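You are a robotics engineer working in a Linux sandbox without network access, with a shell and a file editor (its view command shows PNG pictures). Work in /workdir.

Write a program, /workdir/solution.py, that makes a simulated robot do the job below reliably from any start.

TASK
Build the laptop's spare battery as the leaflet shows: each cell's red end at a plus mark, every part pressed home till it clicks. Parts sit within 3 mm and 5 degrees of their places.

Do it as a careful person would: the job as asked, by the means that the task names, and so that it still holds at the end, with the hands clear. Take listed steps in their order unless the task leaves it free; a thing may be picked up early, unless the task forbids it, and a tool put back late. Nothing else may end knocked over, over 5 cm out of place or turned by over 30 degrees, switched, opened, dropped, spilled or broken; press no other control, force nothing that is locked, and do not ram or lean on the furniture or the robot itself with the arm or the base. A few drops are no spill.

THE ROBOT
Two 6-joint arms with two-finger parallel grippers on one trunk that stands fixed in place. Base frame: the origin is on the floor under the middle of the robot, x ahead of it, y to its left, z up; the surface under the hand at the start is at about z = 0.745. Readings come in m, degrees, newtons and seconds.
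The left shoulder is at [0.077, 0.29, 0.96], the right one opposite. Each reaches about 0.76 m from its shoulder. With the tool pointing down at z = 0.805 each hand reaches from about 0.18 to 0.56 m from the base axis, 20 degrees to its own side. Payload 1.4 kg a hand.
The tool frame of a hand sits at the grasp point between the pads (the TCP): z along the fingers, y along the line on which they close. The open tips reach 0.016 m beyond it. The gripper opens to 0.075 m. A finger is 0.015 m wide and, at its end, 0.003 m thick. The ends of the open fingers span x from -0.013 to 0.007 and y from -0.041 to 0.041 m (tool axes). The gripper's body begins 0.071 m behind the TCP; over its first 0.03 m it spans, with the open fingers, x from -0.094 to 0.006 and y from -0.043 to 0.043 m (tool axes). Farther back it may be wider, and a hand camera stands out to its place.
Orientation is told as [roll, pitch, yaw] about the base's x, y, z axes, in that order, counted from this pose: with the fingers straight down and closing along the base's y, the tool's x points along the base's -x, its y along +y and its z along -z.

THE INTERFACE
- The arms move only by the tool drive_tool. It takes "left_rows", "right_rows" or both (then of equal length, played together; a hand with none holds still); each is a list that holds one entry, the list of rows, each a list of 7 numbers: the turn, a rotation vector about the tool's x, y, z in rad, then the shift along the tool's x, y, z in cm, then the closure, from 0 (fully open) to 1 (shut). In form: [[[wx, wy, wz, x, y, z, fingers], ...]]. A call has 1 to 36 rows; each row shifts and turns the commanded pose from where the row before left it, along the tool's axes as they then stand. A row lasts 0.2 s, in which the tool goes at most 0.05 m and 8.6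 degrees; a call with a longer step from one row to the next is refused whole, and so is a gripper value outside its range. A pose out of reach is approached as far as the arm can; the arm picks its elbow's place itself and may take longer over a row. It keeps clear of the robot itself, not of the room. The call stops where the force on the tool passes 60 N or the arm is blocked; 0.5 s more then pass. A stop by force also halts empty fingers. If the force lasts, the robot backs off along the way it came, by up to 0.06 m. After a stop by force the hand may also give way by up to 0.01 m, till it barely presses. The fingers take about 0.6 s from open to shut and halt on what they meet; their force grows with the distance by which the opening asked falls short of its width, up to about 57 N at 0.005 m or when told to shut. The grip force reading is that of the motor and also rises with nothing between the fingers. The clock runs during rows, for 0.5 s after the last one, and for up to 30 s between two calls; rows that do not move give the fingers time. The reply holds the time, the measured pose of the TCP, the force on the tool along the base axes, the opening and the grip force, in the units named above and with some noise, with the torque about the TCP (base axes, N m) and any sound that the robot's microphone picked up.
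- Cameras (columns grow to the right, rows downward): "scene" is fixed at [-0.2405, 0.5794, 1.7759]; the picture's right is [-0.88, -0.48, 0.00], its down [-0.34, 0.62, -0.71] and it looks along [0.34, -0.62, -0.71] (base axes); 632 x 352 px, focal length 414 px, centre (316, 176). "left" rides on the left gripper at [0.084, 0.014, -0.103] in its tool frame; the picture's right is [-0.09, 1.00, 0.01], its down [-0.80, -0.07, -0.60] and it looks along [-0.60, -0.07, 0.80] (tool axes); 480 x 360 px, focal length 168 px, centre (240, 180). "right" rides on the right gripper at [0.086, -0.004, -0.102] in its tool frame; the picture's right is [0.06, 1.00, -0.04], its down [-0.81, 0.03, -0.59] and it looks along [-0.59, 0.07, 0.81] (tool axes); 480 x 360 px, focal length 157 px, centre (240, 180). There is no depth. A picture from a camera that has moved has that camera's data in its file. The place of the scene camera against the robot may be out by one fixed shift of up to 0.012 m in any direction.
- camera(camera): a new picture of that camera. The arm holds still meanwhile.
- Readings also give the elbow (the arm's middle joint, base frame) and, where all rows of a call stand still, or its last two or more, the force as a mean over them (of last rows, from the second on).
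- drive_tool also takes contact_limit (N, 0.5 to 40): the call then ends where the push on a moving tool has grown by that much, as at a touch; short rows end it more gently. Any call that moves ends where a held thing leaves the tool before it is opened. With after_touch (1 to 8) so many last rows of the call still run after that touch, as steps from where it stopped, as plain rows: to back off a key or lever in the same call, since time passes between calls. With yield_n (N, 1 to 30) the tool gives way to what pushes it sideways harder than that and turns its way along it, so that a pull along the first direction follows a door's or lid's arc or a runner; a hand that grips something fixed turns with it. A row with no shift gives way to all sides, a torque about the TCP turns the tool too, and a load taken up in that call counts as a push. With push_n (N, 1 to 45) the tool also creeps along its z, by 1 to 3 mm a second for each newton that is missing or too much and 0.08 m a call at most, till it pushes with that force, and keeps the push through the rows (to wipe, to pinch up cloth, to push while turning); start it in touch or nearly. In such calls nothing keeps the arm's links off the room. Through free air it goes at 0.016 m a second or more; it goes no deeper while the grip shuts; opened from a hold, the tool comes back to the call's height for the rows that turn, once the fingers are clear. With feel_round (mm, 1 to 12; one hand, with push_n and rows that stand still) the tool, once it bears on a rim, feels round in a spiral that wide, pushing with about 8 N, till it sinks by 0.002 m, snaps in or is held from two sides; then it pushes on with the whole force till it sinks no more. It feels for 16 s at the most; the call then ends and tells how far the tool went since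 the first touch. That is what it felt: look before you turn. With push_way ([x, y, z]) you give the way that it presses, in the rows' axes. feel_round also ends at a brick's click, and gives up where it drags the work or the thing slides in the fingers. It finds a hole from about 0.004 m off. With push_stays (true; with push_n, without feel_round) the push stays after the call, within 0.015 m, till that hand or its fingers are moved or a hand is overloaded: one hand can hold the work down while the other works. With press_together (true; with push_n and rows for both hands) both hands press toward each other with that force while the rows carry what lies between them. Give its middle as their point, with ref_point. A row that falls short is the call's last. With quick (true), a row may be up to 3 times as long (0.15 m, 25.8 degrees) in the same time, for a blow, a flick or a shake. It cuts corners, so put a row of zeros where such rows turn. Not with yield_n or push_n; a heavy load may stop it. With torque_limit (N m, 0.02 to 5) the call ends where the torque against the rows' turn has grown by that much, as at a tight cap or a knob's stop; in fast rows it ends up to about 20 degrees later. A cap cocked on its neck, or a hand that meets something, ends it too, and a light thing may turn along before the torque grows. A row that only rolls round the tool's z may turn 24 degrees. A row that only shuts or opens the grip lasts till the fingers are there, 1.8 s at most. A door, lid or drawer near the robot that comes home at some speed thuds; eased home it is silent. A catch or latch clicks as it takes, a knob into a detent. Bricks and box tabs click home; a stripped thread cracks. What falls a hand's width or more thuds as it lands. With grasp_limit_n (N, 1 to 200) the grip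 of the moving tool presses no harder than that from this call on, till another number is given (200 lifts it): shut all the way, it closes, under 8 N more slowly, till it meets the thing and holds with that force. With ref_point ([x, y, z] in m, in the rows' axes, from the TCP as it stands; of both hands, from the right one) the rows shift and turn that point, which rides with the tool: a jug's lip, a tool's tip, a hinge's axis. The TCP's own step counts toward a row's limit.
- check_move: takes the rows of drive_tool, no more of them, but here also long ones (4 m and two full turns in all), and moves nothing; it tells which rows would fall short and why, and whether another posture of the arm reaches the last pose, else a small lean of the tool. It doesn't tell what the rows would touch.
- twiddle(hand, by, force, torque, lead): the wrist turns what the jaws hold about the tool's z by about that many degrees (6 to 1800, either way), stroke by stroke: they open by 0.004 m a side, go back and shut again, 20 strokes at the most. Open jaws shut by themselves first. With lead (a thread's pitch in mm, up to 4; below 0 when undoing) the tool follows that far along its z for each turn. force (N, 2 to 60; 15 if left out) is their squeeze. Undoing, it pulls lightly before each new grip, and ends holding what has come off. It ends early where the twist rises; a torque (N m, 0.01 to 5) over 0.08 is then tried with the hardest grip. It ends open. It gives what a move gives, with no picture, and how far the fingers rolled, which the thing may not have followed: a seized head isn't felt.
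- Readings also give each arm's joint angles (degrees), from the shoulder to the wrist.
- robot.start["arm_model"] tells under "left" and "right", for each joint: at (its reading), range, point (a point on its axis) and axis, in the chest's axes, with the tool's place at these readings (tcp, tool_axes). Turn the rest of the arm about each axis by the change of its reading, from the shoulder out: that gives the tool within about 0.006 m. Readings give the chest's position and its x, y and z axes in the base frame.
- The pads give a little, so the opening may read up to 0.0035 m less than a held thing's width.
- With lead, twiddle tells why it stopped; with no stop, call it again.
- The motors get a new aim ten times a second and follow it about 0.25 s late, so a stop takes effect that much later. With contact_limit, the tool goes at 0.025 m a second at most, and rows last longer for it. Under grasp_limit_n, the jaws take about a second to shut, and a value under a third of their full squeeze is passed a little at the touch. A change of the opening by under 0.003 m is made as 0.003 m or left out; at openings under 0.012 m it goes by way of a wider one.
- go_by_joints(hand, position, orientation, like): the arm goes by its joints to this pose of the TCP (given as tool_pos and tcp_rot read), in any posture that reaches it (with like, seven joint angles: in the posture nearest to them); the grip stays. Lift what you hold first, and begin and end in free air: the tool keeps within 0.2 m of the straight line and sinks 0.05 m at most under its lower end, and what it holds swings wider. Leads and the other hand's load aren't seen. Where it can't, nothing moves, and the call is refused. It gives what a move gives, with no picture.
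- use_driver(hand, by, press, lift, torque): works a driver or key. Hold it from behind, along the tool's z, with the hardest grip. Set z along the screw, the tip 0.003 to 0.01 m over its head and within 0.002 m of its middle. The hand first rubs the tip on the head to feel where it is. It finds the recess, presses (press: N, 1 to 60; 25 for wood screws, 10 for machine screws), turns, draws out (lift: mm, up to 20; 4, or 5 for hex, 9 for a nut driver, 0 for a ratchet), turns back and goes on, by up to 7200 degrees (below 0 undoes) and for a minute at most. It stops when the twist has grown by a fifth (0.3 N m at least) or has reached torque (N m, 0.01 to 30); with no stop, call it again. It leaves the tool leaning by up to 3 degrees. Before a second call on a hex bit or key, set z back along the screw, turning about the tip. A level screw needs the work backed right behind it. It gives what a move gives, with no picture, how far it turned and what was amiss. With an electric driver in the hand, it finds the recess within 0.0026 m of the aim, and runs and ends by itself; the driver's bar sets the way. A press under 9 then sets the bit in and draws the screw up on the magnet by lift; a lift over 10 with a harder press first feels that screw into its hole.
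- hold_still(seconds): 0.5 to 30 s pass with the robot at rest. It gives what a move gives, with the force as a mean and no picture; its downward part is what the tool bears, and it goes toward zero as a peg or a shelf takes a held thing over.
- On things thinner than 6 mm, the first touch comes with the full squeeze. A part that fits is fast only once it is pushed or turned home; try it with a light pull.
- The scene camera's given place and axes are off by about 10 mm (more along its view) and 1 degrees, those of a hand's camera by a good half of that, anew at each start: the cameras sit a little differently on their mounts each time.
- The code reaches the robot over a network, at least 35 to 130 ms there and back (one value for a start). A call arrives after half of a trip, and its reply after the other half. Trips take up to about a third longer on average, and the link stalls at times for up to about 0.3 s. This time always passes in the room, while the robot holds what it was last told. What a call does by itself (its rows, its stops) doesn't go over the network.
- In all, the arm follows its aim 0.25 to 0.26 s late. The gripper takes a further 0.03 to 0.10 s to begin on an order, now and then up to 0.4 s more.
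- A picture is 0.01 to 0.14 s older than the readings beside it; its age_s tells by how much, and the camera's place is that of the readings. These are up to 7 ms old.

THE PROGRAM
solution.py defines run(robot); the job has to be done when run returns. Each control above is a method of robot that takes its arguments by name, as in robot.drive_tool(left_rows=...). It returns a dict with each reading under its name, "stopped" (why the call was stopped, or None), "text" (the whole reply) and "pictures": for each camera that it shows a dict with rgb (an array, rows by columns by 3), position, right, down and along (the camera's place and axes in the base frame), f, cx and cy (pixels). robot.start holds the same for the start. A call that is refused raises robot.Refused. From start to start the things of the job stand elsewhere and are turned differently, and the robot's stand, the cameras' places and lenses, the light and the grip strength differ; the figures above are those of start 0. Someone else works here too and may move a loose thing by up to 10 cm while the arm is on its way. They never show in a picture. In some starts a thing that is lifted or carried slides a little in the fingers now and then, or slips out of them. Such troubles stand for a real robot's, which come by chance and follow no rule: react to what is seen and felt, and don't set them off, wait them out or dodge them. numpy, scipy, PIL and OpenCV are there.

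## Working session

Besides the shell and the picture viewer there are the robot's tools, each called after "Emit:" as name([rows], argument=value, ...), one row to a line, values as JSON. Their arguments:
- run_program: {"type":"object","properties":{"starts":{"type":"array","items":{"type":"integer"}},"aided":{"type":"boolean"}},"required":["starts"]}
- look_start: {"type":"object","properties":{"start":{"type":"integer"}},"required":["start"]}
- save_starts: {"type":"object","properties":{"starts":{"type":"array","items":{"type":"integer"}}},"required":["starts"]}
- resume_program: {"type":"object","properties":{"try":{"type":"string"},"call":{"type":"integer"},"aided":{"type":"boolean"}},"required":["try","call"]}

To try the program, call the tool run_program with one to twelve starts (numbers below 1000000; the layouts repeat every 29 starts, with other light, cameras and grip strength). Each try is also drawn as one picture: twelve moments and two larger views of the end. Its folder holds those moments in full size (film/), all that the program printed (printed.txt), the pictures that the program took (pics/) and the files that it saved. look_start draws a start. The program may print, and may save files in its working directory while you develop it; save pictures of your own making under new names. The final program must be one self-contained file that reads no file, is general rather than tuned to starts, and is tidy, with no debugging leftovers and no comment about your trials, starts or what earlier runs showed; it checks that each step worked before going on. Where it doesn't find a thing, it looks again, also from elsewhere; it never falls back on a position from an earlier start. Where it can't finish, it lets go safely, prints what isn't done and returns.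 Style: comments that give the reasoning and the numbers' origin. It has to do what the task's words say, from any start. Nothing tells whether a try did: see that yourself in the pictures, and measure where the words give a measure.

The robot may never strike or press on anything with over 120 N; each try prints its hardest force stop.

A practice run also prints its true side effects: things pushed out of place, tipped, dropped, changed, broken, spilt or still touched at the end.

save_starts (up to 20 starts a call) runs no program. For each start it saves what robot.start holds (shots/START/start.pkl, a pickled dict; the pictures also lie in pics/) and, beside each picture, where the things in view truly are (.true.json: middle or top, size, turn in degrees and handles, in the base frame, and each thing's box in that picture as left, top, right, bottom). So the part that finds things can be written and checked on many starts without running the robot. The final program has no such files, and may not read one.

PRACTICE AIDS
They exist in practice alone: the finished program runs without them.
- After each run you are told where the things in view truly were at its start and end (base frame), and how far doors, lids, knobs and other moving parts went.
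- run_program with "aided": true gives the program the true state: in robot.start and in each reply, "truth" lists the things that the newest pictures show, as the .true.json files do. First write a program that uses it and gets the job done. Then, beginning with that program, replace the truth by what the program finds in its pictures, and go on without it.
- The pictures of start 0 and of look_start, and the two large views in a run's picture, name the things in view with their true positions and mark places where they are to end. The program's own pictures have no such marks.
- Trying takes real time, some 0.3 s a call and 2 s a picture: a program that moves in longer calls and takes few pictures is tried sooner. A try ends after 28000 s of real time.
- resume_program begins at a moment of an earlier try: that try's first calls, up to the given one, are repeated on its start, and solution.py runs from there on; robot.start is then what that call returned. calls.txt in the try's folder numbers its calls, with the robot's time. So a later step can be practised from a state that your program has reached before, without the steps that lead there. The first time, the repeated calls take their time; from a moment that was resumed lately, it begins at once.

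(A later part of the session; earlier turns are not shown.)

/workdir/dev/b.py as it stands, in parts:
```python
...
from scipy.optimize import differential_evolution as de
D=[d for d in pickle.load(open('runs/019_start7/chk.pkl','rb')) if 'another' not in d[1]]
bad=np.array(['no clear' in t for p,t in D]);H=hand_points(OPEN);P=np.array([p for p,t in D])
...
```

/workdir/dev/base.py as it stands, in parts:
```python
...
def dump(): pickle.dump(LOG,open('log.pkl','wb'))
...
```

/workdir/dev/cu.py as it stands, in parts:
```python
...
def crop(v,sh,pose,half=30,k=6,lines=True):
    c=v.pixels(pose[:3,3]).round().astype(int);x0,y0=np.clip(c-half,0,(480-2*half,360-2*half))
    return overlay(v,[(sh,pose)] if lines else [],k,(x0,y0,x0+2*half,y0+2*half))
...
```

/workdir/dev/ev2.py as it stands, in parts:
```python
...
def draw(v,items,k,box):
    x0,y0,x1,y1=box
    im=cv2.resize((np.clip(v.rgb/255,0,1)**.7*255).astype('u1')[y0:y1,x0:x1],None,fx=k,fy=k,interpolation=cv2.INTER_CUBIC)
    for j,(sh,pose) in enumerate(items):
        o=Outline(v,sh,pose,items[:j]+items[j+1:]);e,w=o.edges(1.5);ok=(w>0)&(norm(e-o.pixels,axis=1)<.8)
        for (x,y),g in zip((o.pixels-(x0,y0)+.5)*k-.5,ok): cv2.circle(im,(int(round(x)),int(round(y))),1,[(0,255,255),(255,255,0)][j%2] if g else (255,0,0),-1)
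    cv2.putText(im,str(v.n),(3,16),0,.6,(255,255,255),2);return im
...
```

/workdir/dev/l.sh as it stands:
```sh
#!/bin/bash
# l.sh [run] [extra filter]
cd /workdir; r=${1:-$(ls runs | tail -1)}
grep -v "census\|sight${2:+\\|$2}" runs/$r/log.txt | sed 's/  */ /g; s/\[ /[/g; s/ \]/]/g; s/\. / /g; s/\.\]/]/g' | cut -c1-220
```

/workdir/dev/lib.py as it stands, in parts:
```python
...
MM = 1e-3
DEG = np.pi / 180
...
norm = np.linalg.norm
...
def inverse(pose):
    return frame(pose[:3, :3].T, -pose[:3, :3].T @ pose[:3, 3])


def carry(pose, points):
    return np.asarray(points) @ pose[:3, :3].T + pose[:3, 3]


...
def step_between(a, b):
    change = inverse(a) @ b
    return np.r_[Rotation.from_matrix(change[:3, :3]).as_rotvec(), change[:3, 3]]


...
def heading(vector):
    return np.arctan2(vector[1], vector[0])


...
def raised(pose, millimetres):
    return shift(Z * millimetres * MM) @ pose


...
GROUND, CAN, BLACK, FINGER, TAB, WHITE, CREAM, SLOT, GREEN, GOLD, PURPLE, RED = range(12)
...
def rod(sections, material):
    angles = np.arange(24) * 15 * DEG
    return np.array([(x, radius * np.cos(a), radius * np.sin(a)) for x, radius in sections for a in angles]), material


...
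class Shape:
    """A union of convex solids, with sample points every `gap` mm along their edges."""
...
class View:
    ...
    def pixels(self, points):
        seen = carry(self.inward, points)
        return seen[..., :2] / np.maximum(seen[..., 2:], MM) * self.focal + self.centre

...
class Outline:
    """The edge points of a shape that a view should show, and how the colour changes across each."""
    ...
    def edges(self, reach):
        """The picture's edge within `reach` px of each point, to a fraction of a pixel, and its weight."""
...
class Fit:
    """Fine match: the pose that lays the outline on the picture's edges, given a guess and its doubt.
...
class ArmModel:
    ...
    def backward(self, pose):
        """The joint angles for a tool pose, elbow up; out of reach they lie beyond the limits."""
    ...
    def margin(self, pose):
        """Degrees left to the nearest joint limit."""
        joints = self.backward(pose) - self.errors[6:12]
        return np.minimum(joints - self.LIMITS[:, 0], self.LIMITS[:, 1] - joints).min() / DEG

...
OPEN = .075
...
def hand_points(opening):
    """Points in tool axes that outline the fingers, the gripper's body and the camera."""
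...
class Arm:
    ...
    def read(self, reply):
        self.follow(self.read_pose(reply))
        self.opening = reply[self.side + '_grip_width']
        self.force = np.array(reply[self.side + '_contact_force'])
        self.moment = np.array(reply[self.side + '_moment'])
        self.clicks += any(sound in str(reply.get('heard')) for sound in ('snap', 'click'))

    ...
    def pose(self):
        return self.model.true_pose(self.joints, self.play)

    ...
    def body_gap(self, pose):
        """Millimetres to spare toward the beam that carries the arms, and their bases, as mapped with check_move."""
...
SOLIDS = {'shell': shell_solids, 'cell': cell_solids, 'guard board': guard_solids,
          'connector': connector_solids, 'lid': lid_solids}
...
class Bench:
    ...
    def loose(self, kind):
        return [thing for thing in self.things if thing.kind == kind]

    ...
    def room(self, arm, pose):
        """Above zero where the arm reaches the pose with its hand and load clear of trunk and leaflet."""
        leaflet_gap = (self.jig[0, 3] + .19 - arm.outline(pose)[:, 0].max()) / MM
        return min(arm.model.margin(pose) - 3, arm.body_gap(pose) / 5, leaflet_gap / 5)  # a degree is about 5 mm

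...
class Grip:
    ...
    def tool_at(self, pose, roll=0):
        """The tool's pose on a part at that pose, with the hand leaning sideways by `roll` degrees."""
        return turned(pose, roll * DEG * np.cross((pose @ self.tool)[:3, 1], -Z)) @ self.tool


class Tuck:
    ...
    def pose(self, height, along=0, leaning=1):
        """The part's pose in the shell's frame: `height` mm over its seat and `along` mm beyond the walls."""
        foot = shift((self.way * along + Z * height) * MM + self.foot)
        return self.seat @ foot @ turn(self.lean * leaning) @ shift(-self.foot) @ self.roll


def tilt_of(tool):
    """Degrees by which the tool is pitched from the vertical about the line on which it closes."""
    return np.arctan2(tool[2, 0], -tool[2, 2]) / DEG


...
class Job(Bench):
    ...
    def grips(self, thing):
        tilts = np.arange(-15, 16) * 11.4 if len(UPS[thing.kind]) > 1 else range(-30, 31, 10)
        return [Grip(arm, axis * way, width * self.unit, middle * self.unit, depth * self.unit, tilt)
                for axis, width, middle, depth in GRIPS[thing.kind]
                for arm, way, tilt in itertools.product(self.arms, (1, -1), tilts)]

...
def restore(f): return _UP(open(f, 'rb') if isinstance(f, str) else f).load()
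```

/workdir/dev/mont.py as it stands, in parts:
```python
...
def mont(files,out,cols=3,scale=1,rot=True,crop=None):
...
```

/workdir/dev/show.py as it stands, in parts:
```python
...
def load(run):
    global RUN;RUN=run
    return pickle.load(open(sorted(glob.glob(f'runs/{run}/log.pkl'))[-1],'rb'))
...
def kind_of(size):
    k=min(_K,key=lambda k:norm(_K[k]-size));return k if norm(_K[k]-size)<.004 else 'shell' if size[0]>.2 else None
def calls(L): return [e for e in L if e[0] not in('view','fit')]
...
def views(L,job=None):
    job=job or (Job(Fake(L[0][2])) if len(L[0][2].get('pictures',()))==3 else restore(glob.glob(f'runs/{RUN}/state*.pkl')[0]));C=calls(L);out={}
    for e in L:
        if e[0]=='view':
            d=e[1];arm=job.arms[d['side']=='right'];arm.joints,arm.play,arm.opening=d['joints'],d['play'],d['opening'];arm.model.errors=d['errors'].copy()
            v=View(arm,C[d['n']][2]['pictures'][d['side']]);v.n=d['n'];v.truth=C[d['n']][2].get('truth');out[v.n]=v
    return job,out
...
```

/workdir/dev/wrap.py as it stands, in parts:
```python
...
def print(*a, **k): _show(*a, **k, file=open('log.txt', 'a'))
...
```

```bash
cd /workdir && cat > dev/t.py <<'E'
"""python3 -m dev.t RUN from to word : truth of things whose name has the word"""
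from dev.show import *
C=calls(load(sys.argv[1]))
for n in range(int(sys.argv[2]),min(len(C),int(sys.argv[3])+1)):
    e=C[n];r=e[2];s=list(e[1])[0][:-5] if e[0]=='drive_tool' else None
    print(n,s and (s[0],(np.array(r[s+'_tool_pos'])*1e3).round().astype(int).tolist(),round(r[s+'_grip_width']*1e3,1),r[s+'_contact_force'][2]),r.get('heard') or '',*[(t['name'].split()[-1][:4],[round(x*1e3) for x in t['centre']],round(t['yaw']),t['tilt']) for t in r.get('truth',[]) if any(w in t['name'] for w in sys.argv[4].split(','))])
E
python3 -m dev.t 033_start8 603 617 shell,guard; python3 -m dev.t 033_start8 846 854 shell,lid,guard,conn; tail -5 runs/033_start8/printed.txt; ls runs/033_start8/film
```

```text
603 ('r', [456, -65, 770], 11.3, 39.5) snap ('boar', [463, -75, 766], -92, 0) ('shel', [465, 16, 762], -91, 0)
604 ('r', [462, -62, 786], 11.3, 4.7)  ('boar', [463, -75, 767], -92, 1) ('shel', [465, 16, 762], -91, 0)
605 ('r', [461, -65, 784], 16.2, 4.3)  ('boar', [463, -75, 767], -92, 0) ('shel', [465, 16, 762], -91, 0)
606 ('r', [462, -65, 786], 16.2, 0.7)  ('boar', [463, -75, 767], -92, 0) ('shel', [465, 16, 762], -91, 0)
607 ('r', [461, -65, 797], 16.5, -2.2)  ('boar', [463, -74, 778], -92, 3) ('shel', [465, 16, 768], -91, 3)
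608 ('r', [460, -66, 805], 16.5, -2.1)  ('boar', [461, -75, 786], -93, 5) ('shel', [464, 15, 773], -92, 5)
609 ('r', [460, -66, 811], 16.5, -2.3)  ('boar', [461, -76, 792], -92, 6) ('shel', [464, 13, 776], -92, 7)
610 ('r', [460, -72, 811], 40.2, -2.1)  ('boar', [460, -72, 791], -93, 7) ('shel', [464, 18, 776], -92, 7)
611 None  ('boar', [460, -72, 791], -93, 7) ('shel', [464, 18, 776], -92, 7)
612 ('r', [460, -71, 812], 35.4, -0.9)  ('boar', [461, -73, 793], -93, 7) ('shel', [464, 16, 777], -92, 7)
613 ('r', [460, -71, 818], 35.4, -2.1)  ('boar', [462, -72, 798], -92, 8) ('shel', [465, 17, 780], -92, 9)
614 ('r', [460, -70, 823], 35.4, -2.6)  ('boar', [461, -72, 803], -92, 9) ('shel', [464, 17, 783], -92, 10)
615 ('r', [394, -207, 840], 35.4, -1.4) pop ('boar', [475, -89, 775], -87, 6) ('shel', [474, 2, 766], -87, 4)
616 None  ('boar', [475, -89, 775], -87, 6) ('shel', [474, 2, 766], -87, 4)
617 ('r', [392, -213, 810], 35.4, 0.6)  ('boar', [475, -89, 775], -87, 6) ('shel', [474, 2, 766], -87, 4)
846 ('r', [457, 11, 789], 52.4, 2.8)  ('lid', [462, -2, 773], -89, 1) ('shel', [462, -3, 766], -89, 1)
847 ('r', [456, 12, 787], 52.4, 8.7)  ('lid', [462, -2, 773], -89, 2) ('shel', [462, -3, 766], -89, 1)
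848 ('r', [454, 11, 782], 52.4, 17.2) snap ('lid', [462, -3, 772], -89, 2) ('shel', [462, -3, 766], -89, 2)
849 ('r', [458, 12, 793], 52.4, -0.3) pop ('lid', [462, -2, 777], -89, 2) ('shel', [461, -3, 766], -89, 4)
850 ('r', [457, 12, 791], 57.2, 0.9)  ('lid', [463, -2, 773], -89, 5) ('shel', [462, -3, 766], -89, 5)
851 ('r', [455, 11, 802], 57.2, -1.3)  ('lid', [460, -3, 773], -89, 0) ('shel', [461, -3, 766], -89, 0)
852 ('r', [456, 12, 815], 57.2, -0.6)  ('lid', [463, -2, 773], -89, 5) ('shel', [462, -3, 766], -89, 5)
853 ('r', [457, 12, 826], 57.2, -1.2)  ('lid', [463, -2, 773], -89, 5) ('shel', [462, -3, 766], -89, 5)
854 ('r', [319, -464, 1000], 57.2, -1.4)  ('lid', [463, -2, 773], -89, 5)
00_0s.png
01_42s.png
02_83s.png
03_135s.png
04_201s.png
05_282s.png
06_433s.png
07_597s.png
08_775s.png
09_905s.png
10_1060s.png
11_1199s.png
```

View /workdir/runs/033_start8/film.png

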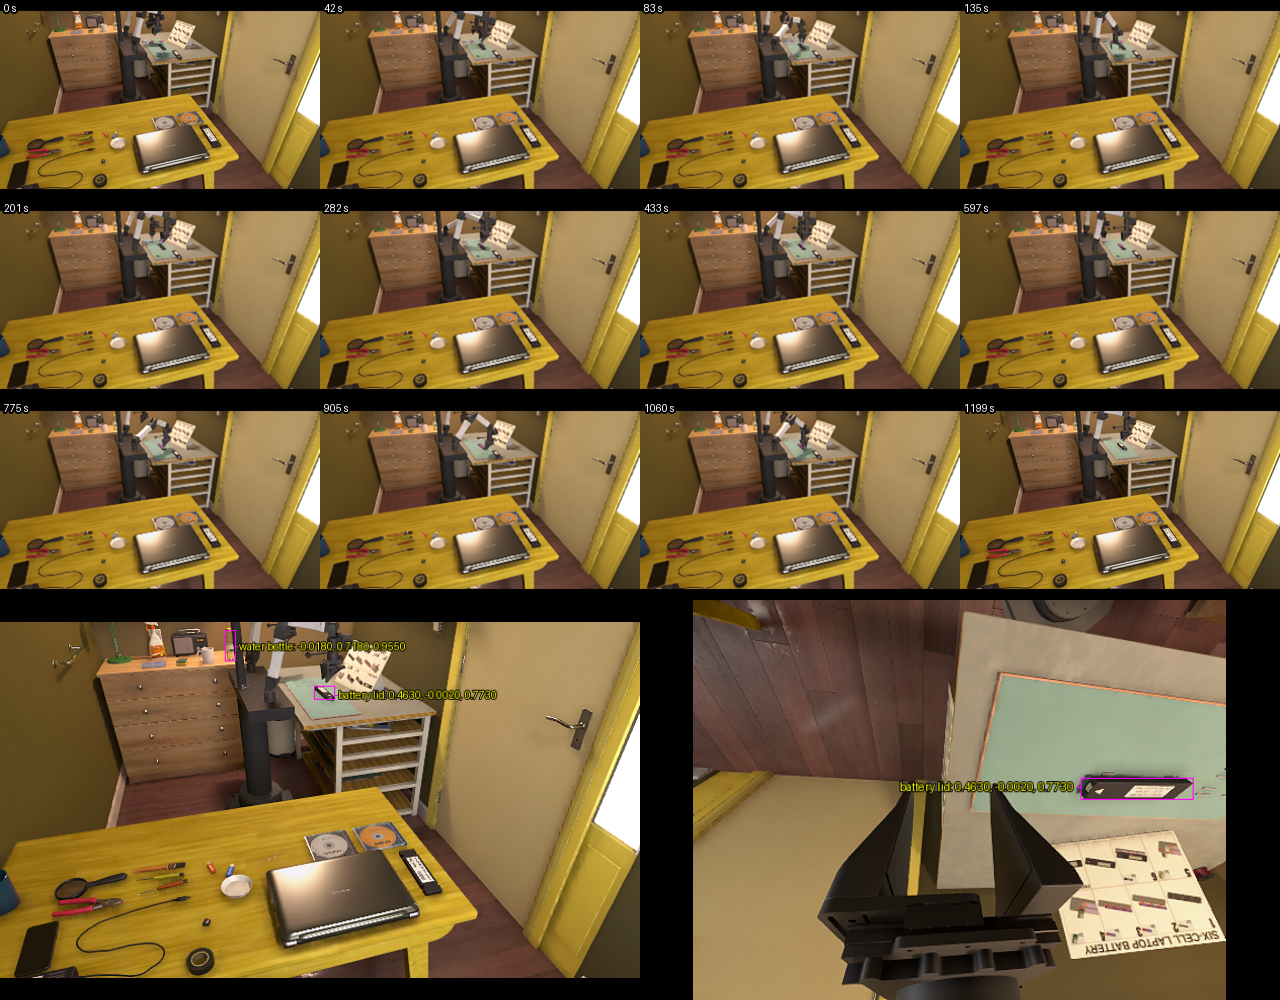

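```bash
cd /workdir && cat > dev/hv.py <<'E'
"""python3 -m dev.hv RUN:n,n ... : both held fits on each picture"""
from dev.show import *
from dev.ev2 import draw
ims=[]
for a in sys.argv[1:]:
    run,ns=a.split(':');L=load(run);job,V=views(L)
    for n in map(int,ns.split(',')):
        v=V[n];F=[e[1] for e in L if e[0]=='fit' and e[1]['n']==n]
        for pair in (F[:2],F[2:4]):
            d=max(pair,key=lambda d:d['share']);sh=Shape(SOLIDS[kind_of(d['size'])](),d['scale'])
            c=int(v.pixels(v.tool[:3,3])[0]);ims.append(draw(v,[(sh,d['pose'])],5,(c-24,105,c+24,265)))
mont(ims,'v/a.png',8,1,rot=False)
E
python3 -m dev.hv 033_start6:478,481,530,574 033_start9:518,521,571 033_start7:281
```

```text
(no output)
```

View /workdir/v/a.png

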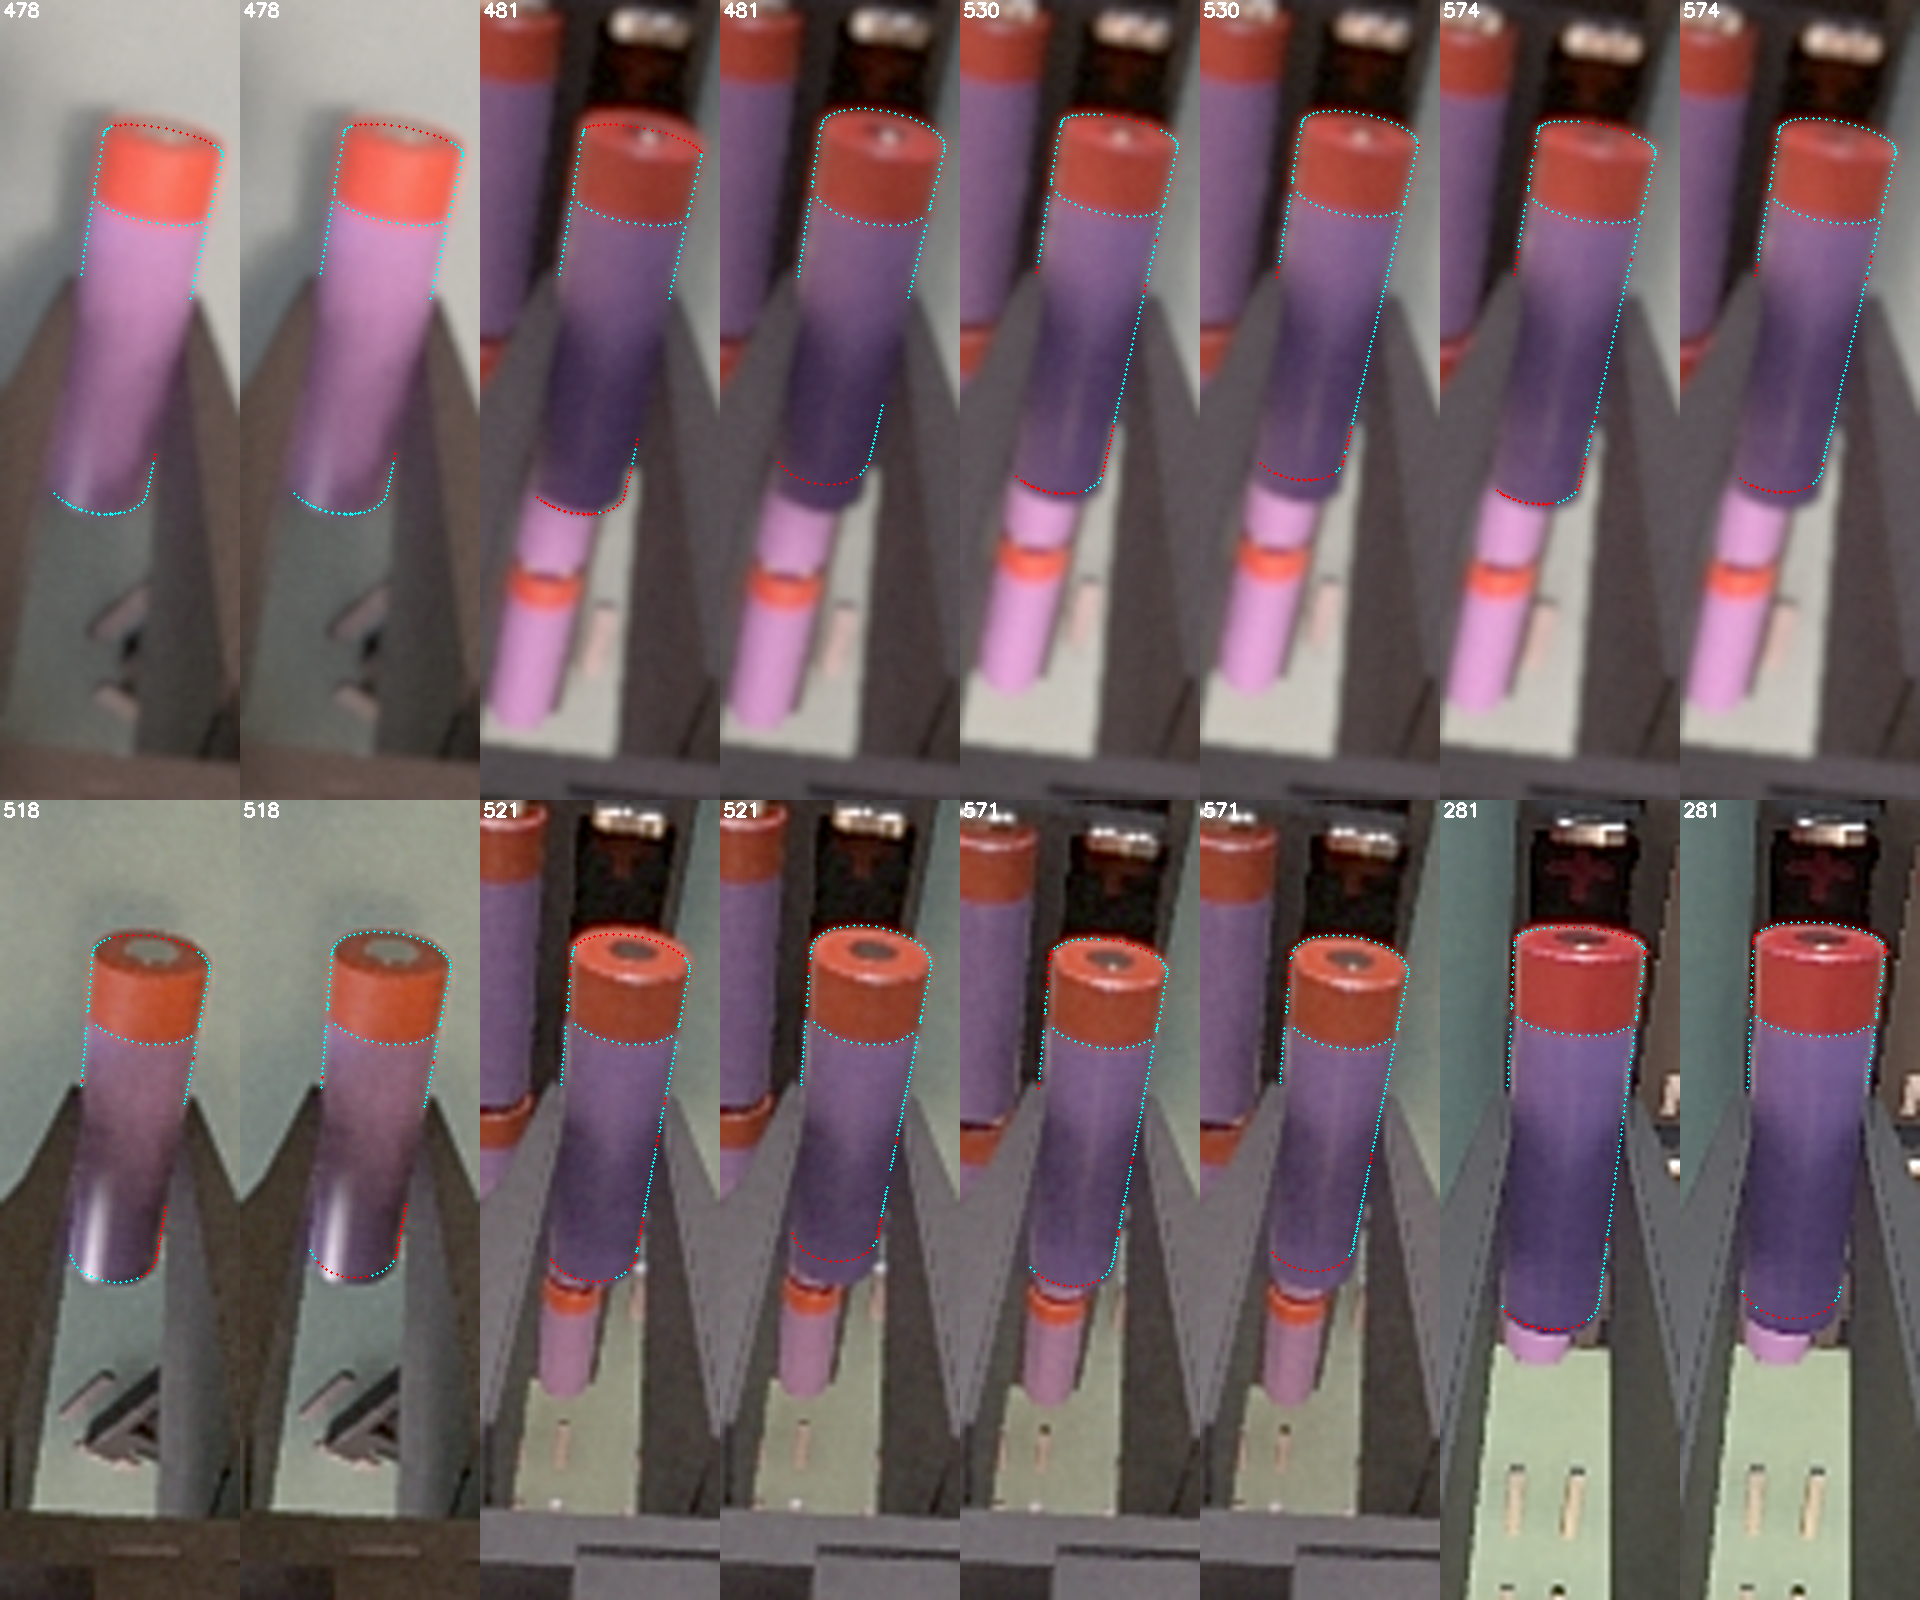

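```bash
cd /workdir && cat > /tmp/cm.py <<'E'
from dev.show import *
import pickle
cases=[]
for run in ['033_start%d'%s for s in (2,3,5,6,7,8,9,11)]+['032_start0','032_start4']:
    L=load(run);job,V=views(L);txt=open(f'runs/{run}/log.txt').read().split('\n')
    for i,l in enumerate(txt):
        w=l.split()
        n=None
        if l.startswith('  z') and 'cell' in txt[i-1]: n=int(txt[i-1].split()[1]);t='board'
        if l.startswith(' held') and txt[i-1].startswith(' grip'): n=int(w[1]);t='held'
        if n is None: continue
        F=[e[1] for e in L if e[0]=='fit' and e[1]['n']==n and kind_of(e[1]['size'])=='cell']
        if F and (t=='held' or abs(float(w[1])-9.1)<2.5):
            v=copy.copy(V[n]);v.arm=None;v.rgb=v.rgb.astype('u1');cases.append((run,t,v,F[0]))
pickle.dump(cases,open('/tmp/cells.pkl','wb'));print(len(cases))
E
python3 - < /tmp/cm.py
cat > /tmp/cm2.py <<'E'
from dev.show import *
cases=pickle.load(open('/tmp/cells.pkl','rb'))
for c in cases: c[2].rgb=c[2].rgb.astype('f4')
def model(a,b,c,r,rr,ch): return [rod([(-a-.1,8.1),(-a,8.1)],GROUND),rod([(-a,8.1),(-a+.7,r),(b,r)],PURPLE),rod([(b,rr),(c-ch,rr),(c,rr-ch)] if ch else [(b,rr),(c,rr)],RED)]
for P in eval(sys.argv[1]):
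    R={};S={}
    for run,t,v,d in cases:
        sh=S.setdefault(d['scale'],None) or Shape(model(*P),d['scale']);S[d['scale']]=sh
        f=Fit(v,sh,d['guess'],d['cov'],first=d['pose'],reaches=(3,2))
        near='rednear' if carry(inverse(f.pose),v.camera[:3,3])[0]>0 else 'redfar'
        o=Outline(v,sh,f.pose);e,w=o.edges(2.5);m=((e-o.pixels)*o.across).sum(1);p=o.points/d['scale']/MM
        cen=v.pixels(carry(f.pose,o.points*(.8,0,0)));m=m*np.sign(((o.pixels-cen)*o.across).sum(1))
        cl=[p[:,0]<-P[0]+.8,abs(p[:,0]-P[1])<.05,p[:,0]>P[2]-P[5]-.05,(p[:,0]>-30)&(p[:,0]<P[1]-.1),(p[:,0]>P[1]+.1)&(p[:,0]<P[2]-P[5]-.1)]
        R.setdefault((t,near),[]).append([np.median(m[k&(w>0)]) if (k&(w>0)).sum()>3 else np.nan for k in cl]+[f.share,*(step_between(d['guess'],f.pose)/U)[[1,3,5]]])
    print(P)
    for k in sorted(R): print('  ',k,len(R[k]),np.nanmean(R[k],0),np.nanstd(R[k],0)[6:])
E
python3 - "[(32,22.3,31.8,9.1,9.1,0),(32,22.3,32.5,9.1,9.1,0),(32.5,22.5,32.5,9.1,9.25,0)]" < /tmp/cm2.py
```

```text
129
(32, 22.3, 31.8, 9.1, 9.1, 0)
   ('board', 'redfar') 39 [-0.11 -0.16  0.27 -0.03  0.07  0.93 -0.27  0.04 -0.51] [0.39 0.51 0.55]
   ('board', 'rednear') 23 [-0.07  0.05  0.74 -0.09 -0.18  0.91 -0.31  0.4   0.11] [0.34 0.5  0.56]
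   ('held', 'redfar') 42 [-0.18 -0.08  0.12  0.02 -0.01  0.86  0.07  0.16  0.03] [0.57 0.75 0.23]
   ('held', 'rednear') 25 [ 0.14  0.08  0.53 -0.29 -0.21  0.85 -1.6   0.47  0.04] [0.81 0.55 0.23]
(32, 22.3, 32.5, 9.1, 9.1, 0)
   ('board', 'redfar') 39 [-0.12 -0.05 -0.   -0.03  0.07  0.93 -0.05 -0.03 -0.55] [0.38 0.5  0.53]
   ('board', 'rednear') 23 [-0.07  0.03  0.19 -0.08 -0.16  0.95 -0.24  0.26 -0.04] [0.3  0.46 0.54]
   ('held', 'redfar') 42 [-0.18  0.04 -0.11  0.01  0.03  0.86  0.34  0.07  0.02] [0.55 0.74 0.23]
   ('held', 'rednear') 25 [-0.09  0.02  0.08 -0.28 -0.17  0.89 -1.08  0.12 -0.1 ] [0.89 0.47 0.27]
(32.5, 22.5, 32.5, 9.1, 9.25, 0)
   ('board', 'redfar') 39 [-0.2  -0.24 -0.01 -0.02 -0.01  0.93  0.48  0.25 -0.79] [0.37 0.53 0.58]
   ('board', 'rednear') 23 [-0.21  0.08  0.18 -0.05 -0.32  0.94 -0.45  0.03 -0.45] [0.29 0.46 0.59]
   ('held', 'redfar') 42 [-0.18 -0.05 -0.04 -0.01 -0.04  0.86  1.1   0.22 -0.05] [0.58 0.76 0.22]
   ('held', 'rednear') 25 [-0.24  0.04  0.02 -0.25 -0.36  0.88 -1.36  0.01 -0.24] [0.9  0.46 0.23]
```

```bash
cd /workdir && dev/l.sh 033_start2 | grep -n "identify" | head -12; python3 - <<'E'
from dev.show import *
C=calls(load('033_start2'))
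print([t for t in C[0][2]['truth'] if 'guard' in t['name'] or 'board' in t['name']])
j=restore('runs/033_start2/state615.pkl');print(j.board,j.unit,carry(inverse(j.jig),[.266,-.407,.763]))
for s in range(20):
    import json
    T={}
    for f in glob.glob(f'shots/{s}/**/*.true.json',recursive=True):
        d=json.load(open(f))
        for t in (d if isinstance(d,list) else d.get('things',[])): T[t['name']]=t
    if not T: continue
    b=T.get('teal battery work board');top=b['centre'][2]+b['size'][2]/2 if b else 0
    print(s,*[(k.split()[-1],round(norm(np.array(t['centre'][:2])-(.06,-.3)),3),t['centre'][:2],round((t['centre'][2]-top)*1e3),t['tilt']) for k,t in T.items() if k in('guard board','battery connector','battery lid')])
E
```

```text
6: identify 64 guard board [8.7 8.6 6.1 6.1] [1 0 -0.2] [260.2 -410.7 764.2]
7: identify 66 guard board [14.6 14.6 11.6 11.3] [-1 0 -0.2] [260.9 -411.3 765.5]
8: identify 68 guard board [23.7 23.6 16.4 15.6] [-1 0 -0.2] [262 -411.9 763.6]
9: identify 70 guard board [30.1 29.8 20.9 20.2] [-1 0 -0.2] [260.4 -410.4 763.7]
10: identify 72 guard board [38.8 38.5 24 23.3] [-1 0 -0.2] [261.4 -411.1 763.6]
11: identify 76 guard board [8.6 8.6 5.7 5.7] [-1 0 -0.2] [260.1 -410.2 764.5]
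12: identify 78 guard board [15 15 11.3 10.8] [-1 0 -0.2] [260.6 -411.1 764.9]
13: identify 80 guard board [24.6 24.5 14.6 14.1] [-1 0 -0.2] [261.4 -411.3 762.4]
14: identify 82 guard board [31.2 31 20.9 18.8] [-1 0 -0.2] [260.7 -410.5 763.2]
15: identify 84 guard board [40 39.9 24.7 24] [-1 0 -0.2] [261.5 -411.1 763.3]
16: identify 90 guard board [8.4 8.4 5.8 5.5] [-1 0 -0.2] [260.3 -410.2 764.7]
17: identify 92 guard board [14.4 14 11 10.3] [-1 0 -0.2] [260.5 -411.5 765.2]
[{'name': 'guard board', 'centre': [0.266, -0.407, 0.763], 'size': [0.018, 0.04, 0.015], 'yaw': -145.0, 'tilt': 102, 'foot_top_z': [0.752, 0.773]}, {'name': 'teal battery work board', 'centre': [0.41, -0.061, 0.762], 'size': [0.78, 0.296, 0.015], 'yaw': -85.0, 'tilt': 0, 'foot_top_z': [0.755, 0.77]}]
0.7592247415497891 0.0009948622605889682 [ 0.33 -0.2  -0.02]
0 ('board', np.float64(0.315), [0.375, -0.304], 4, 0) ('connector', np.float64(0.21), [0.265, -0.253], 3, 90) ('lid', np.float64(0.391), [0.447, -0.357], 5, 0)
1 ('board', np.float64(0.247), [0.306, -0.281], 4, 0) ('connector', np.float64(0.363), [0.414, -0.219], 3, 90) ('lid', np.float64(0.441), [0.499, -0.262], 5, 0)
2 ('board', np.float64(0.232), [0.266, -0.407], -6, 102) ('connector', np.float64(0.288), [0.348, -0.292], 4, 90) ('lid', np.float64(0.427), [0.483, -0.359], 6, 0)
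3 ('board', np.float64(0.275), [0.335, -0.288], 4, 0) ('connector', np.float64(0.306), [0.358, -0.229], 3, 90) ('lid', np.float64(0.476), [0.529, -0.218], 5, 0)
4 ('board', np.float64(0.213), [0.257, -0.218], 3, 0) ('connector', np.float64(0.27), [0.32, -0.226], 3, 90) ('lid', np.float64(0.353), [0.413, -0.291], 5, 0)
5 ('connector', np.float64(0.173), [0.23, -0.33], 3, 90) ('lid', np.float64(0.378), [0.421, -0.411], 5, 0)
6 ('board', np.float64(0.198), [0.249, -0.358], 3, 0) ('connector', np.float64(0.158), [0.217, -0.32], 3, 90) ('lid', np.float64(0.326), [0.385, -0.273], 5, 0)
7 ('connector', np.float64(0.186), [0.228, -0.38], 4, 90) ('lid', np.float64(0.347), [0.384, -0.425], 6, 0)
8 ('board', np.float64(0.259), [0.319, -0.292], 3, 0) ('connector', np.float64(0.346), [0.394, -0.208], 3, 90) ('lid', np.float64(0.483), [0.543, -0.316], 5, 0)
9 ('board', np.float64(0.386), [0.446, -0.289], 4, 0) ('connector', np.float64(0.162), [0.211, -0.358], 4, 90) ('lid', np.float64(0.414), [0.459, -0.409], 6, 0)
10 ('board', np.float64(0.31), [0.361, -0.375], 4, 0) ('connector', np.float64(0.228), [0.288, -0.285], 3, 90) ('lid', np.float64(0.438), [0.498, -0.287], 5, 0)
11 ('board', np.float64(0.337), [0.397, -0.317], 3, 0) ('connector', np.float64(0.384), [0.442, -0.259], 3, 90) ('lid', np.float64(0.498), [0.558, -0.296], 5, 0)
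12 ('board', np.float64(0.271), [0.324, -0.239], 3, 0) ('connector', np.float64(0.517), [0.567, -0.197], 3, 90) ('lid', np.float64(0.522), [0.553, -0.128], 5, 0)
13 ('board', np.float64(0.276), [0.336, -0.295], 3, 0) ('lid', np.float64(0.398), [0.456, -0.335], 5, 0)
14 ('board', np.float64(0.292), [0.312, -0.448], 3, 0) ('lid', np.float64(0.38), [0.422, -0.417], 5, 0)
15 ('board', np.float64(0.286), [0.34, -0.241], 4, 0) ('connector', np.float64(0.449), [0.497, -0.196], 4, 90) ('lid', np.float64(0.433), [0.493, -0.303], 6, 0)
16 ('board', np.float64(0.254), [0.311, -0.259], 4, 0) ('lid', np.float64(0.378), [0.43, -0.375], 5, 0)
17 ('board', np.float64(0.248), [0.308, -0.296], 4, 0) ('connector', np.float64(0.285), [0.343, -0.264], 4, 90) ('lid', np.float64(0.478), [0.536, -0.262], 6, 0)
18 ('board', np.float64(0.299), [0.323, -0.157], 3, 0) ('connector', np.float64(0.324), [0.381, -0.347], 3, 90) ('lid', np.float64(0.351), [0.405, -0.234], 5, 0)
19 ('board', np.float64(0.3), [0.36, -0.303], 4, 0) ('lid', np.float64(0.36), [0.419, -0.277], 6, 0)
```

```bash
cd /workdir && cat > /tmp/r.py <<'E'
from dev.show import *
for run,n,kind in (('033_start9',618,'connector'),('033_start6',431,'connector'),('033_start7',219,'guard board'),('033_start7',219,'connector'),('033_start5',601,'connector')):
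    j=restore(f'runs/{run}/state{n}.pkl');t=j.loose(kind)[0];print(run,kind,t.pose[:3,3],t.pose[2,:3],heading(t.pose[:3,1])/DEG,j.arms[1].model.errors[6:12]/DEG)
    rows=[]
    for g in j.grips(t):
        for roll in (0,10,-10,20,-20):
            tool=g.tool_at(t.pose,roll)
            if abs(tilt_of(tool))>37 or abs(tool[2,1])>.4: continue
            a=g.arm;rows.append((min(j.room(a,tool),j.room(a,raised(tool,50))),a.side,round(g.width*1e3),round(tilt_of(tool)),roll,np.r_[a.model.margin(tool),a.body_gap(tool),a.model.margin(raised(tool,50)),a.body_gap(raised(tool,50))].round(),(a.model.backward(tool)/DEG).round()))
    for r in sorted(rows,key=lambda r:-r[0])[:4]: print('  ',round(r[0],1),*r[1:])
    for r in [r for r in sorted(rows,key=lambda r:-r[0]) if r[1]=='left'][:1]: print('  ',round(r[0],1),*r[1:])
E
python3 - < /tmp/r.py
```

```text
033_start9 connector [ 0.21 -0.36  0.76] [ 1.  0. -0.] 165.0770678609211 [ 1.11 -0.3  -0.04 -0.83  0.62  2.28]
   -0.3 right 22 35 -20 [42. -1. 31. -1.] [ 16.  38. 133.  45. 111. -59.]
   -0.4 right 22 10 20 [39. -2. 33. -2.] [-38.  24. 136.  42.  88.  69.]
   -0.5 right 22 24 -20 [39. -2. 33. -2.] [ 10.  30. 136.  42. 104. -66.]
   -0.5 right 22 -1 20 [37. -3. 33. -3.] [-29.  20. 138.  41.  96.  77.]
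   -24.7 left 22 -35 0 [-22. -23. -22. -22.] [ 74.  86.  14.  49.  73. -26.]
033_start6 connector [ 0.22 -0.32  0.77] [1. 0. 0.] -158.08932258909317 [ 0.42  0.22 -0.32 -0.11 -0.21 -2.72]
   1.2 right 21 33 20 [32.  6. 23.  6.] [-28.  41. 121.  55.  82.  44.]
   1.0 right 21 21 20 [39.  5. 28.  5.] [-23.  32. 127.  49.  88.  49.]
   1.0 right 21 10 20 [41.  5. 32.  5.] [-16.  25. 133.  44.  94.  54.]
   0.8 right 21 33 10 [38.  4. 28.  4.] [-31.  37. 126.  49.  78.  36.]
   -6.8 left 21 -36 20 [  5. -34.  -1. -34.] [71. 74. 40. 28. 75. 14.]
033_start7 guard board [ 0.18 -0.42  0.77] [-0.    0.01  1.  ] 93.29830968604396 [-0.32 -0.19 -0.24  0.38  0.5  -2.65]
   -1.0 right 19 34 -20 [28. -5. 19. -5.] [-31.  43. 115.  61.  95. -39.]
   -1.0 right 19 34 -10 [33. -5. 24. -5.] [-28.  40. 120.  55.  99. -31.]
   -1.0 right 19 34 0 [38. -5. 27. -5.] [-24.  37. 124.  51. 105. -23.]
   -1.0 right 19 34 10 [41. -5. 31. -5.] [-20.  36. 127.  47. 110. -14.]
   -24.5 left 19 -34 0 [ -21. -120.  -21. -120.] [ 86.  85.  14.  81. 124.  89.]
033_start7 connector [ 0.23 -0.38  0.77] [ 1.  0. -0.] -143.7618950938303 [-0.32 -0.19 -0.24  0.38  0.5  -2.65]
   4.3 right 21 33 20 [24. 21. 16. 21.] [-31.  48. 107.  64.  93.  30.]
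   4.2 right 21 22 20 [34. 21. 24. 21.] [-28.  38. 116.  54.  97.  32.]
   3.9 right 21 33 10 [29. 20. 20. 20.] [-35.  45. 110.  60.  88.  22.]
   3.7 right 21 22 10 [39. 19. 29. 19.] [-32.  34. 120.  49.  91.  24.]
   -24.5 left 21 -35 0 [-21. -41. -21. -41.] [ 79.  86.  14.  48. 104.  21.]
033_start5 connector [ 0.24 -0.33  0.76] [ 1.   -0.03 -0.  ] 89.0521952460153 [ 0.09 -0.52  0.38 -3.23 -1.66  1.1 ]
   9.7 right 21 35 0 [26. 49. 17. 49.] [ -4.  46. 110.  59.  93.  -2.]
   8.9 right 21 35 -10 [25. 44. 16. 49.] [ -8.  46. 110.  60.  88. -10.]
   8.7 right 21 35 10 [25. 43. 17. 50.] [ -0.  46. 110.  59.  99.   7.]
   7.5 right 21 35 -20 [22. 37. 14. 49.] [-12.  48. 108.  62.  82. -19.]
   -23.7 left 21 -33 0 [-21. -74. -21. -74.] [ 79.  85.  14.  72. 122.  76.]
```

```bash
cd /workdir && ls dev *.py; grep -l check_move dev/*.py *.py /tmp/*.py 2>/dev/null; grep -l check_move runs/*/calls.txt; grep -h "out of reach\|itself\|short by" runs/0[0-3]*/log.txt | cut -c1-260 | head
```

```text
solution.py

dev:
aid.py
b.py
base.py
build.sh
c.py
cal.pkl
cu.py
cu2.py
e1.py
e2.py
e3.py
e4.py
e5.py
e6.py
ed.py
esf.py
ev.py
ev2.py
ev3.py
ev4.py
fing.pkl
fitm.py
fr.py
fr2.py
hv.py
jf.py
kin.py
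kk.py
ks.py
ks2.py
ks3.py
l.sh
lib.py
mont.py
resume.sh
sh.pkl
show.py
t.py
t1.py
t10.py
t2.py
t3.py
t4.py
t5.py
t6.py
t7.py
t8.py
t9.py
tb.py
tr.py
trk.py
wrap.py
x1.py
x2.py
x3.py
x4.py
x5.py
x6.py
dev/lib.py
dev/x5.py
solution.py
runs/019_start7/calls.txt
   [220] ["left hand out of reach, approached as far as the arm can: row 1 (row 1: the arm can't take that pose from this posture; short by 0.0 m and 3.0 degrees)"]
   [108] ["right hand out of reach, approached as far as the arm can: row 30 (row 30: the arm would meet the robot's body; short by 0.008 m and 2.0 degrees)"]
   [27] ['right hand out of reach, approached as far as the arm can: row 1 (row 1: joint 4 at its end (1 is at the shoulder); short by 0.003 m and 1.0 degrees)']
   [59] ['right hand out of reach, approached as far as the arm can: row 8 (row 8: joint 4 at its end (1 is at the shoulder); short by 0.005 m and 1.0 degrees)']
   [673] ['right hand out of reach, approached as far as the arm can: row 1 (row 1: joint 6 at its end (1 is at the shoulder); short by 0.004 m and 1.0 degrees)']
```

```bash
cd /workdir && python3 - <<'E'
from PIL import Image
import glob
ims=[Image.open(glob.glob(f'shots/{s}/pics/*scene.png')[0]) for s in (7,9,13,14)]
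W=Image.new('RGB',(1264,704))
for i,m in enumerate(ims): W.paste(m.crop((200,30,516,206)).resize((632,352),Image.BICUBIC),(i%2*632,i//2*352))
W.save('v/a.png')
E
```

```text
(no output)
```

View /workdir/v/a.png

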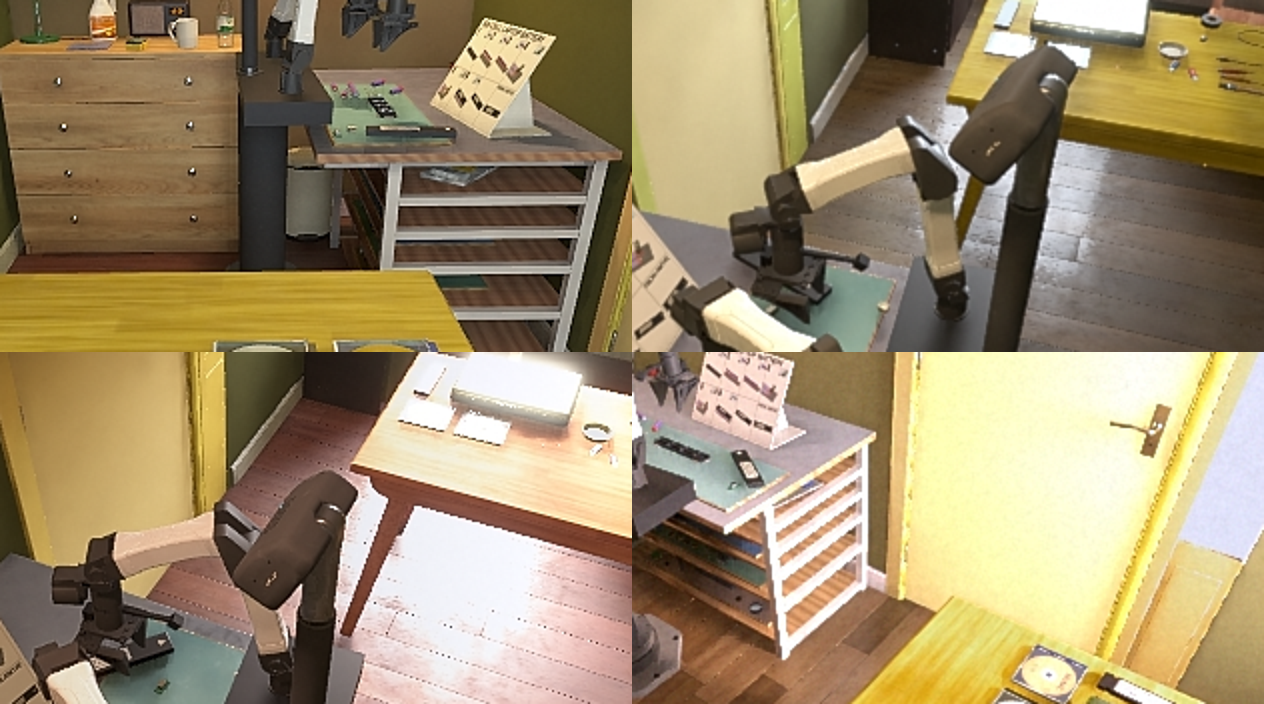

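```bash
cd /workdir && cat dev/x5.py; ls runs/019_start7; head -c 1200 runs/019_start7/log.txt; python3 - <<'E'
from dev.show import *
C=calls(load('019_start7'));print(len(C));print(C[5][2]['text'][:900]);print(C[5][2].keys())
E
```

```text
def experiment(robot):
    job = Job(robot); arm = job.arms[1]; R = np.random.default_rng(0); out = []
    job.travel(arm, shift([.32, -.3, .86]) @ FINGERS_DOWN)
    while len(out) < 500:
        p = R.uniform((.12, -.52, .77), (.27, .05, .93))
        if R.random() < .5: p[2] = R.uniform(.77, .84)
        pose = shift(p) @ turn((heading(p - arm.model.base) + R.uniform(-115, 115) * DEG) * Z) @ turn(R.uniform(-1, 1, 3) * (20, 35, 0) * DEG) @ FINGERS_DOWN
        if arm.model.margin(pose) < 2 or arm.outline(pose)[:, 0].min() < .08: continue
        row = [*(step_between(arm.command, pose) * (1, 1, 1, 100, 100, 100)).tolist(), 0]
        r = robot.r.check_move(right_rows=[[row]]); out.append((pose, r['text']))
    pickle.dump(out, open('chk.pkl', 'wb'))
calls.txt
chk.pkl
film
film.png
log.pkl
log.txt
pics
printed.txt
solution.py
cpu 1
3Traceback (most recent call last):
  File "<stdin>", line 2, in <module>
IndexError: list index out of range
```

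```bash
cd /workdir && python3 - <<'E'
from dev.show import *
import collections,re
D=pickle.load(open('runs/019_start7/chk.pkl','rb'))
print(collections.Counter(re.sub(r'[-\d.]+','#',t)[:230] for p,t in D).most_common(6))
j=restore('runs/033_start7/state219.pkl');a=j.arms[1];a.model.errors[:]=0
ok=np.array(['body' not in t for p,t in D])
g=np.array([a.body_gap(p) for p,t in D])
for lo in range(-40,15,5): k=(g>=lo)&(g<lo+5);print(lo,k.sum(),ok[k].sum())
# which point is the nearest
P=hand_points(OPEN)
for (p,t),o,gg in sorted(zip(D,ok,g),key=lambda x:-x[2]):
    if not o and gg>-22:
        q=carry(p,P);q[:,1]=abs(q[:,1]);b=norm(np.maximum(q-(.14,.435,.855),0),axis=1)-.034;c=norm(q[:,:2]-(.06,.3),axis=1)-.09
        print(round(gg),round(b.min()*1e3),(P[b.argmin()]*1e3).round(),q[b.argmin()].round(3),round(c.min()*1e3),re.findall(r'short by ([\d.]+)',t))
E
```

```text
[('every row is in reach', 304), ("right hand would fall short: row # (row #: the arm would meet the robot's body; short by # m and # degrees; no clear posture reaches the last pose from here)", 111), ("right hand would fall short: row # (row #: the arm would meet the robot's body; short by # m and # degrees; no clear posture reaches the last pose from here; it does with the tool turned by [#, #, #] degrees about the base axes)", 81), ("right hand would fall short: row # (row #: the arm would meet the robot's body; short by # m and # degrees; another posture of the arm reaches the last pose)", 4)]
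-40 11 4
-35 109 14
-30 30 10
-25 29 16
-20 27 15
-15 40 24
-10 25 19
-5 28 25
0 19 17
5 18 18
10 16 14
12 12 [-41. -38. -36.] [0.19 0.43 0.84] 61 ['0.004']
11 11 [-94.  45. -71.] [0.16 0.08 0.89] 106 ['0.003']
4 4 [-94.  45. -71.] [0.18 0.03 0.87] 156 ['0.005']
1 1 [-94.  45. -71.] [0.17 0.01 0.8 ] 146 ['0.006']
-3 -3 [-94.  45. -71.] [0.17 0.05 0.86] 89 ['0.006']
-4 -4 [-94.  45. -71.] [0.13 0.14 0.89] 87 ['0.022']
-5 -5 [-94.  45. -71.] [0.14 0.03 0.88] 163 ['0.025']
-5 -5 [-94.  15. -71.] [0.15 0.12 0.88] 77 ['0.029']
-6 -6 [-4. 38. 16.] [0.17 0.21 0.78] 44 ['0.007']
-9 -9 [-50. -38. -50.] [0.16 0.42 0.87] 54 ['0.02']
-9 -9 [  7.  60. -50.] [0.17 0.05 0.82] 123 ['0.03']
-9 -9 [-50.  38. -50.] [0.16 0.15 0.86] 56 ['0.026']
-10 -10 [-16.  38.   4.] [0.16 0.13 0.85] 87 ['0.011']
-10 -10 [-44. -45. -71.] [0.15 0.45 0.87] 61 ['0.012']
-10 -10 [  7. -60. -50.] [0.16 0.36 0.84] 28 ['0.012']
-10 -10 [-94.  45. -71.] [0.16 0.03 0.87] 184 ['0.037']
-10 -10 [-41.  38. -36.] [0.16 0.03 0.87] 110 ['0.038']
-11 -11 [-17. -46. -36.] [0.16 0.45 0.85] 70 ['0.017']
-11 -11 [-41.  38. -36.] [0.16 0.14 0.86] 81 ['0.032']
-12 -12 [  7.  60. -50.] [0.16 0.11 0.81] 52 ['0.007']
-12 -12 [-21. -49. -50.] [0.16 0.45 0.84] 76 ['0.046']
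-12 -12 [-41.  38. -36.] [0.16 0.14 0.86] 78 ['0.03']
-13 -13 [-50.  38. -50.] [0.16 0.02 0.87] 150 ['0.077']
-13 -13 [-21. -49. -50.] [0.16 0.45 0.83] 70 ['0.029']
-13 -9 [-21. -49. -50.] [0.16 0.45 0.84] 89 ['0.055']
-14 -14 [-32.  38. -22.] [0.16 0.11 0.86] 105 ['0.031']
-14 -14 [  7. -60. -50.] [0.16 0.44 0.83] 80 ['0.018']
-15 -15 [-21. -49. -50.] [0.15 0.45 0.87] 59 ['0.011']
-15 -15 [  7. -60. -50.] [0.16 0.25 0.84] 20 ['0.006']
-15 -15 [-94.  45. -71.] [0.14 0.05 0.87] 123 ['0.056']
-16 -16 [-21. -49. -50.] [0.15 0.45 0.84] 78 ['0.062']
-16 -16 [  7.  55. -36.] [0.16 0.22 0.86] 10 ['0.008']
-16 -16 [  7.  60. -50.] [0.16 0.27 0.83] 14 ['0.012']
-16 -16 [-94.  45. -71.] [0.15 0.1  0.87] 112 ['0.028']
-17 -17 [-94.  45. -71.] [0.14 0.01 0.87] 151 ['0.057']
-17 -17 [  4. -39.  16.] [0.16 0.28 0.84] 9 ['0.008']
-17 -17 [ 60.  35. -85.] [0.15 0.33 0.87] -13 ['0.004']
-19 -19 [  8. -40.  13.] [0.15 0.23 0.8 ] 27 ['0.008']
-19 -15 [  8. -48. -22.] [0.15 0.29 0.87] -19 ['0.005']
-19 -19 [  7.  60. -50.] [0.15 0.08 0.85] 85 ['0.026']
-20 -20 [  7. -60. -50.] [0.15 0.37 0.83] 29 ['0.016']
-20 -20 [  7.  60. -50.] [0.15 0.04 0.85] 143 ['0.027']
-21 -21 [ 6. 44. -8.] [0.15 0.34 0.85] -7 ['0.013']
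-21 -21 [ 8. 40. 13.] [0.15 0.04 0.76] 100 ['0.004']
-21 -21 [ 8. 40. 13.] [0.15 0.36 0.83] 20 ['0.013']
-21 -17 [  8. -48. -22.] [0.16 0.4  0.86] -21 ['0.008']
-21 -21 [-50.  38. -50.] [0.15 0.08 0.86] 127 ['0.059']
-22 -22 [  8. -40.  13.] [0.15 0.01 0.8 ] 142 ['0.029']
-22 -15 [ 8. 40. 13.] [0.16 0.07 0.86] 7 ['0.005']
-22 -22 [-44. -45. -71.] [0.15 0.44 0.86] 66 ['0.034']
```

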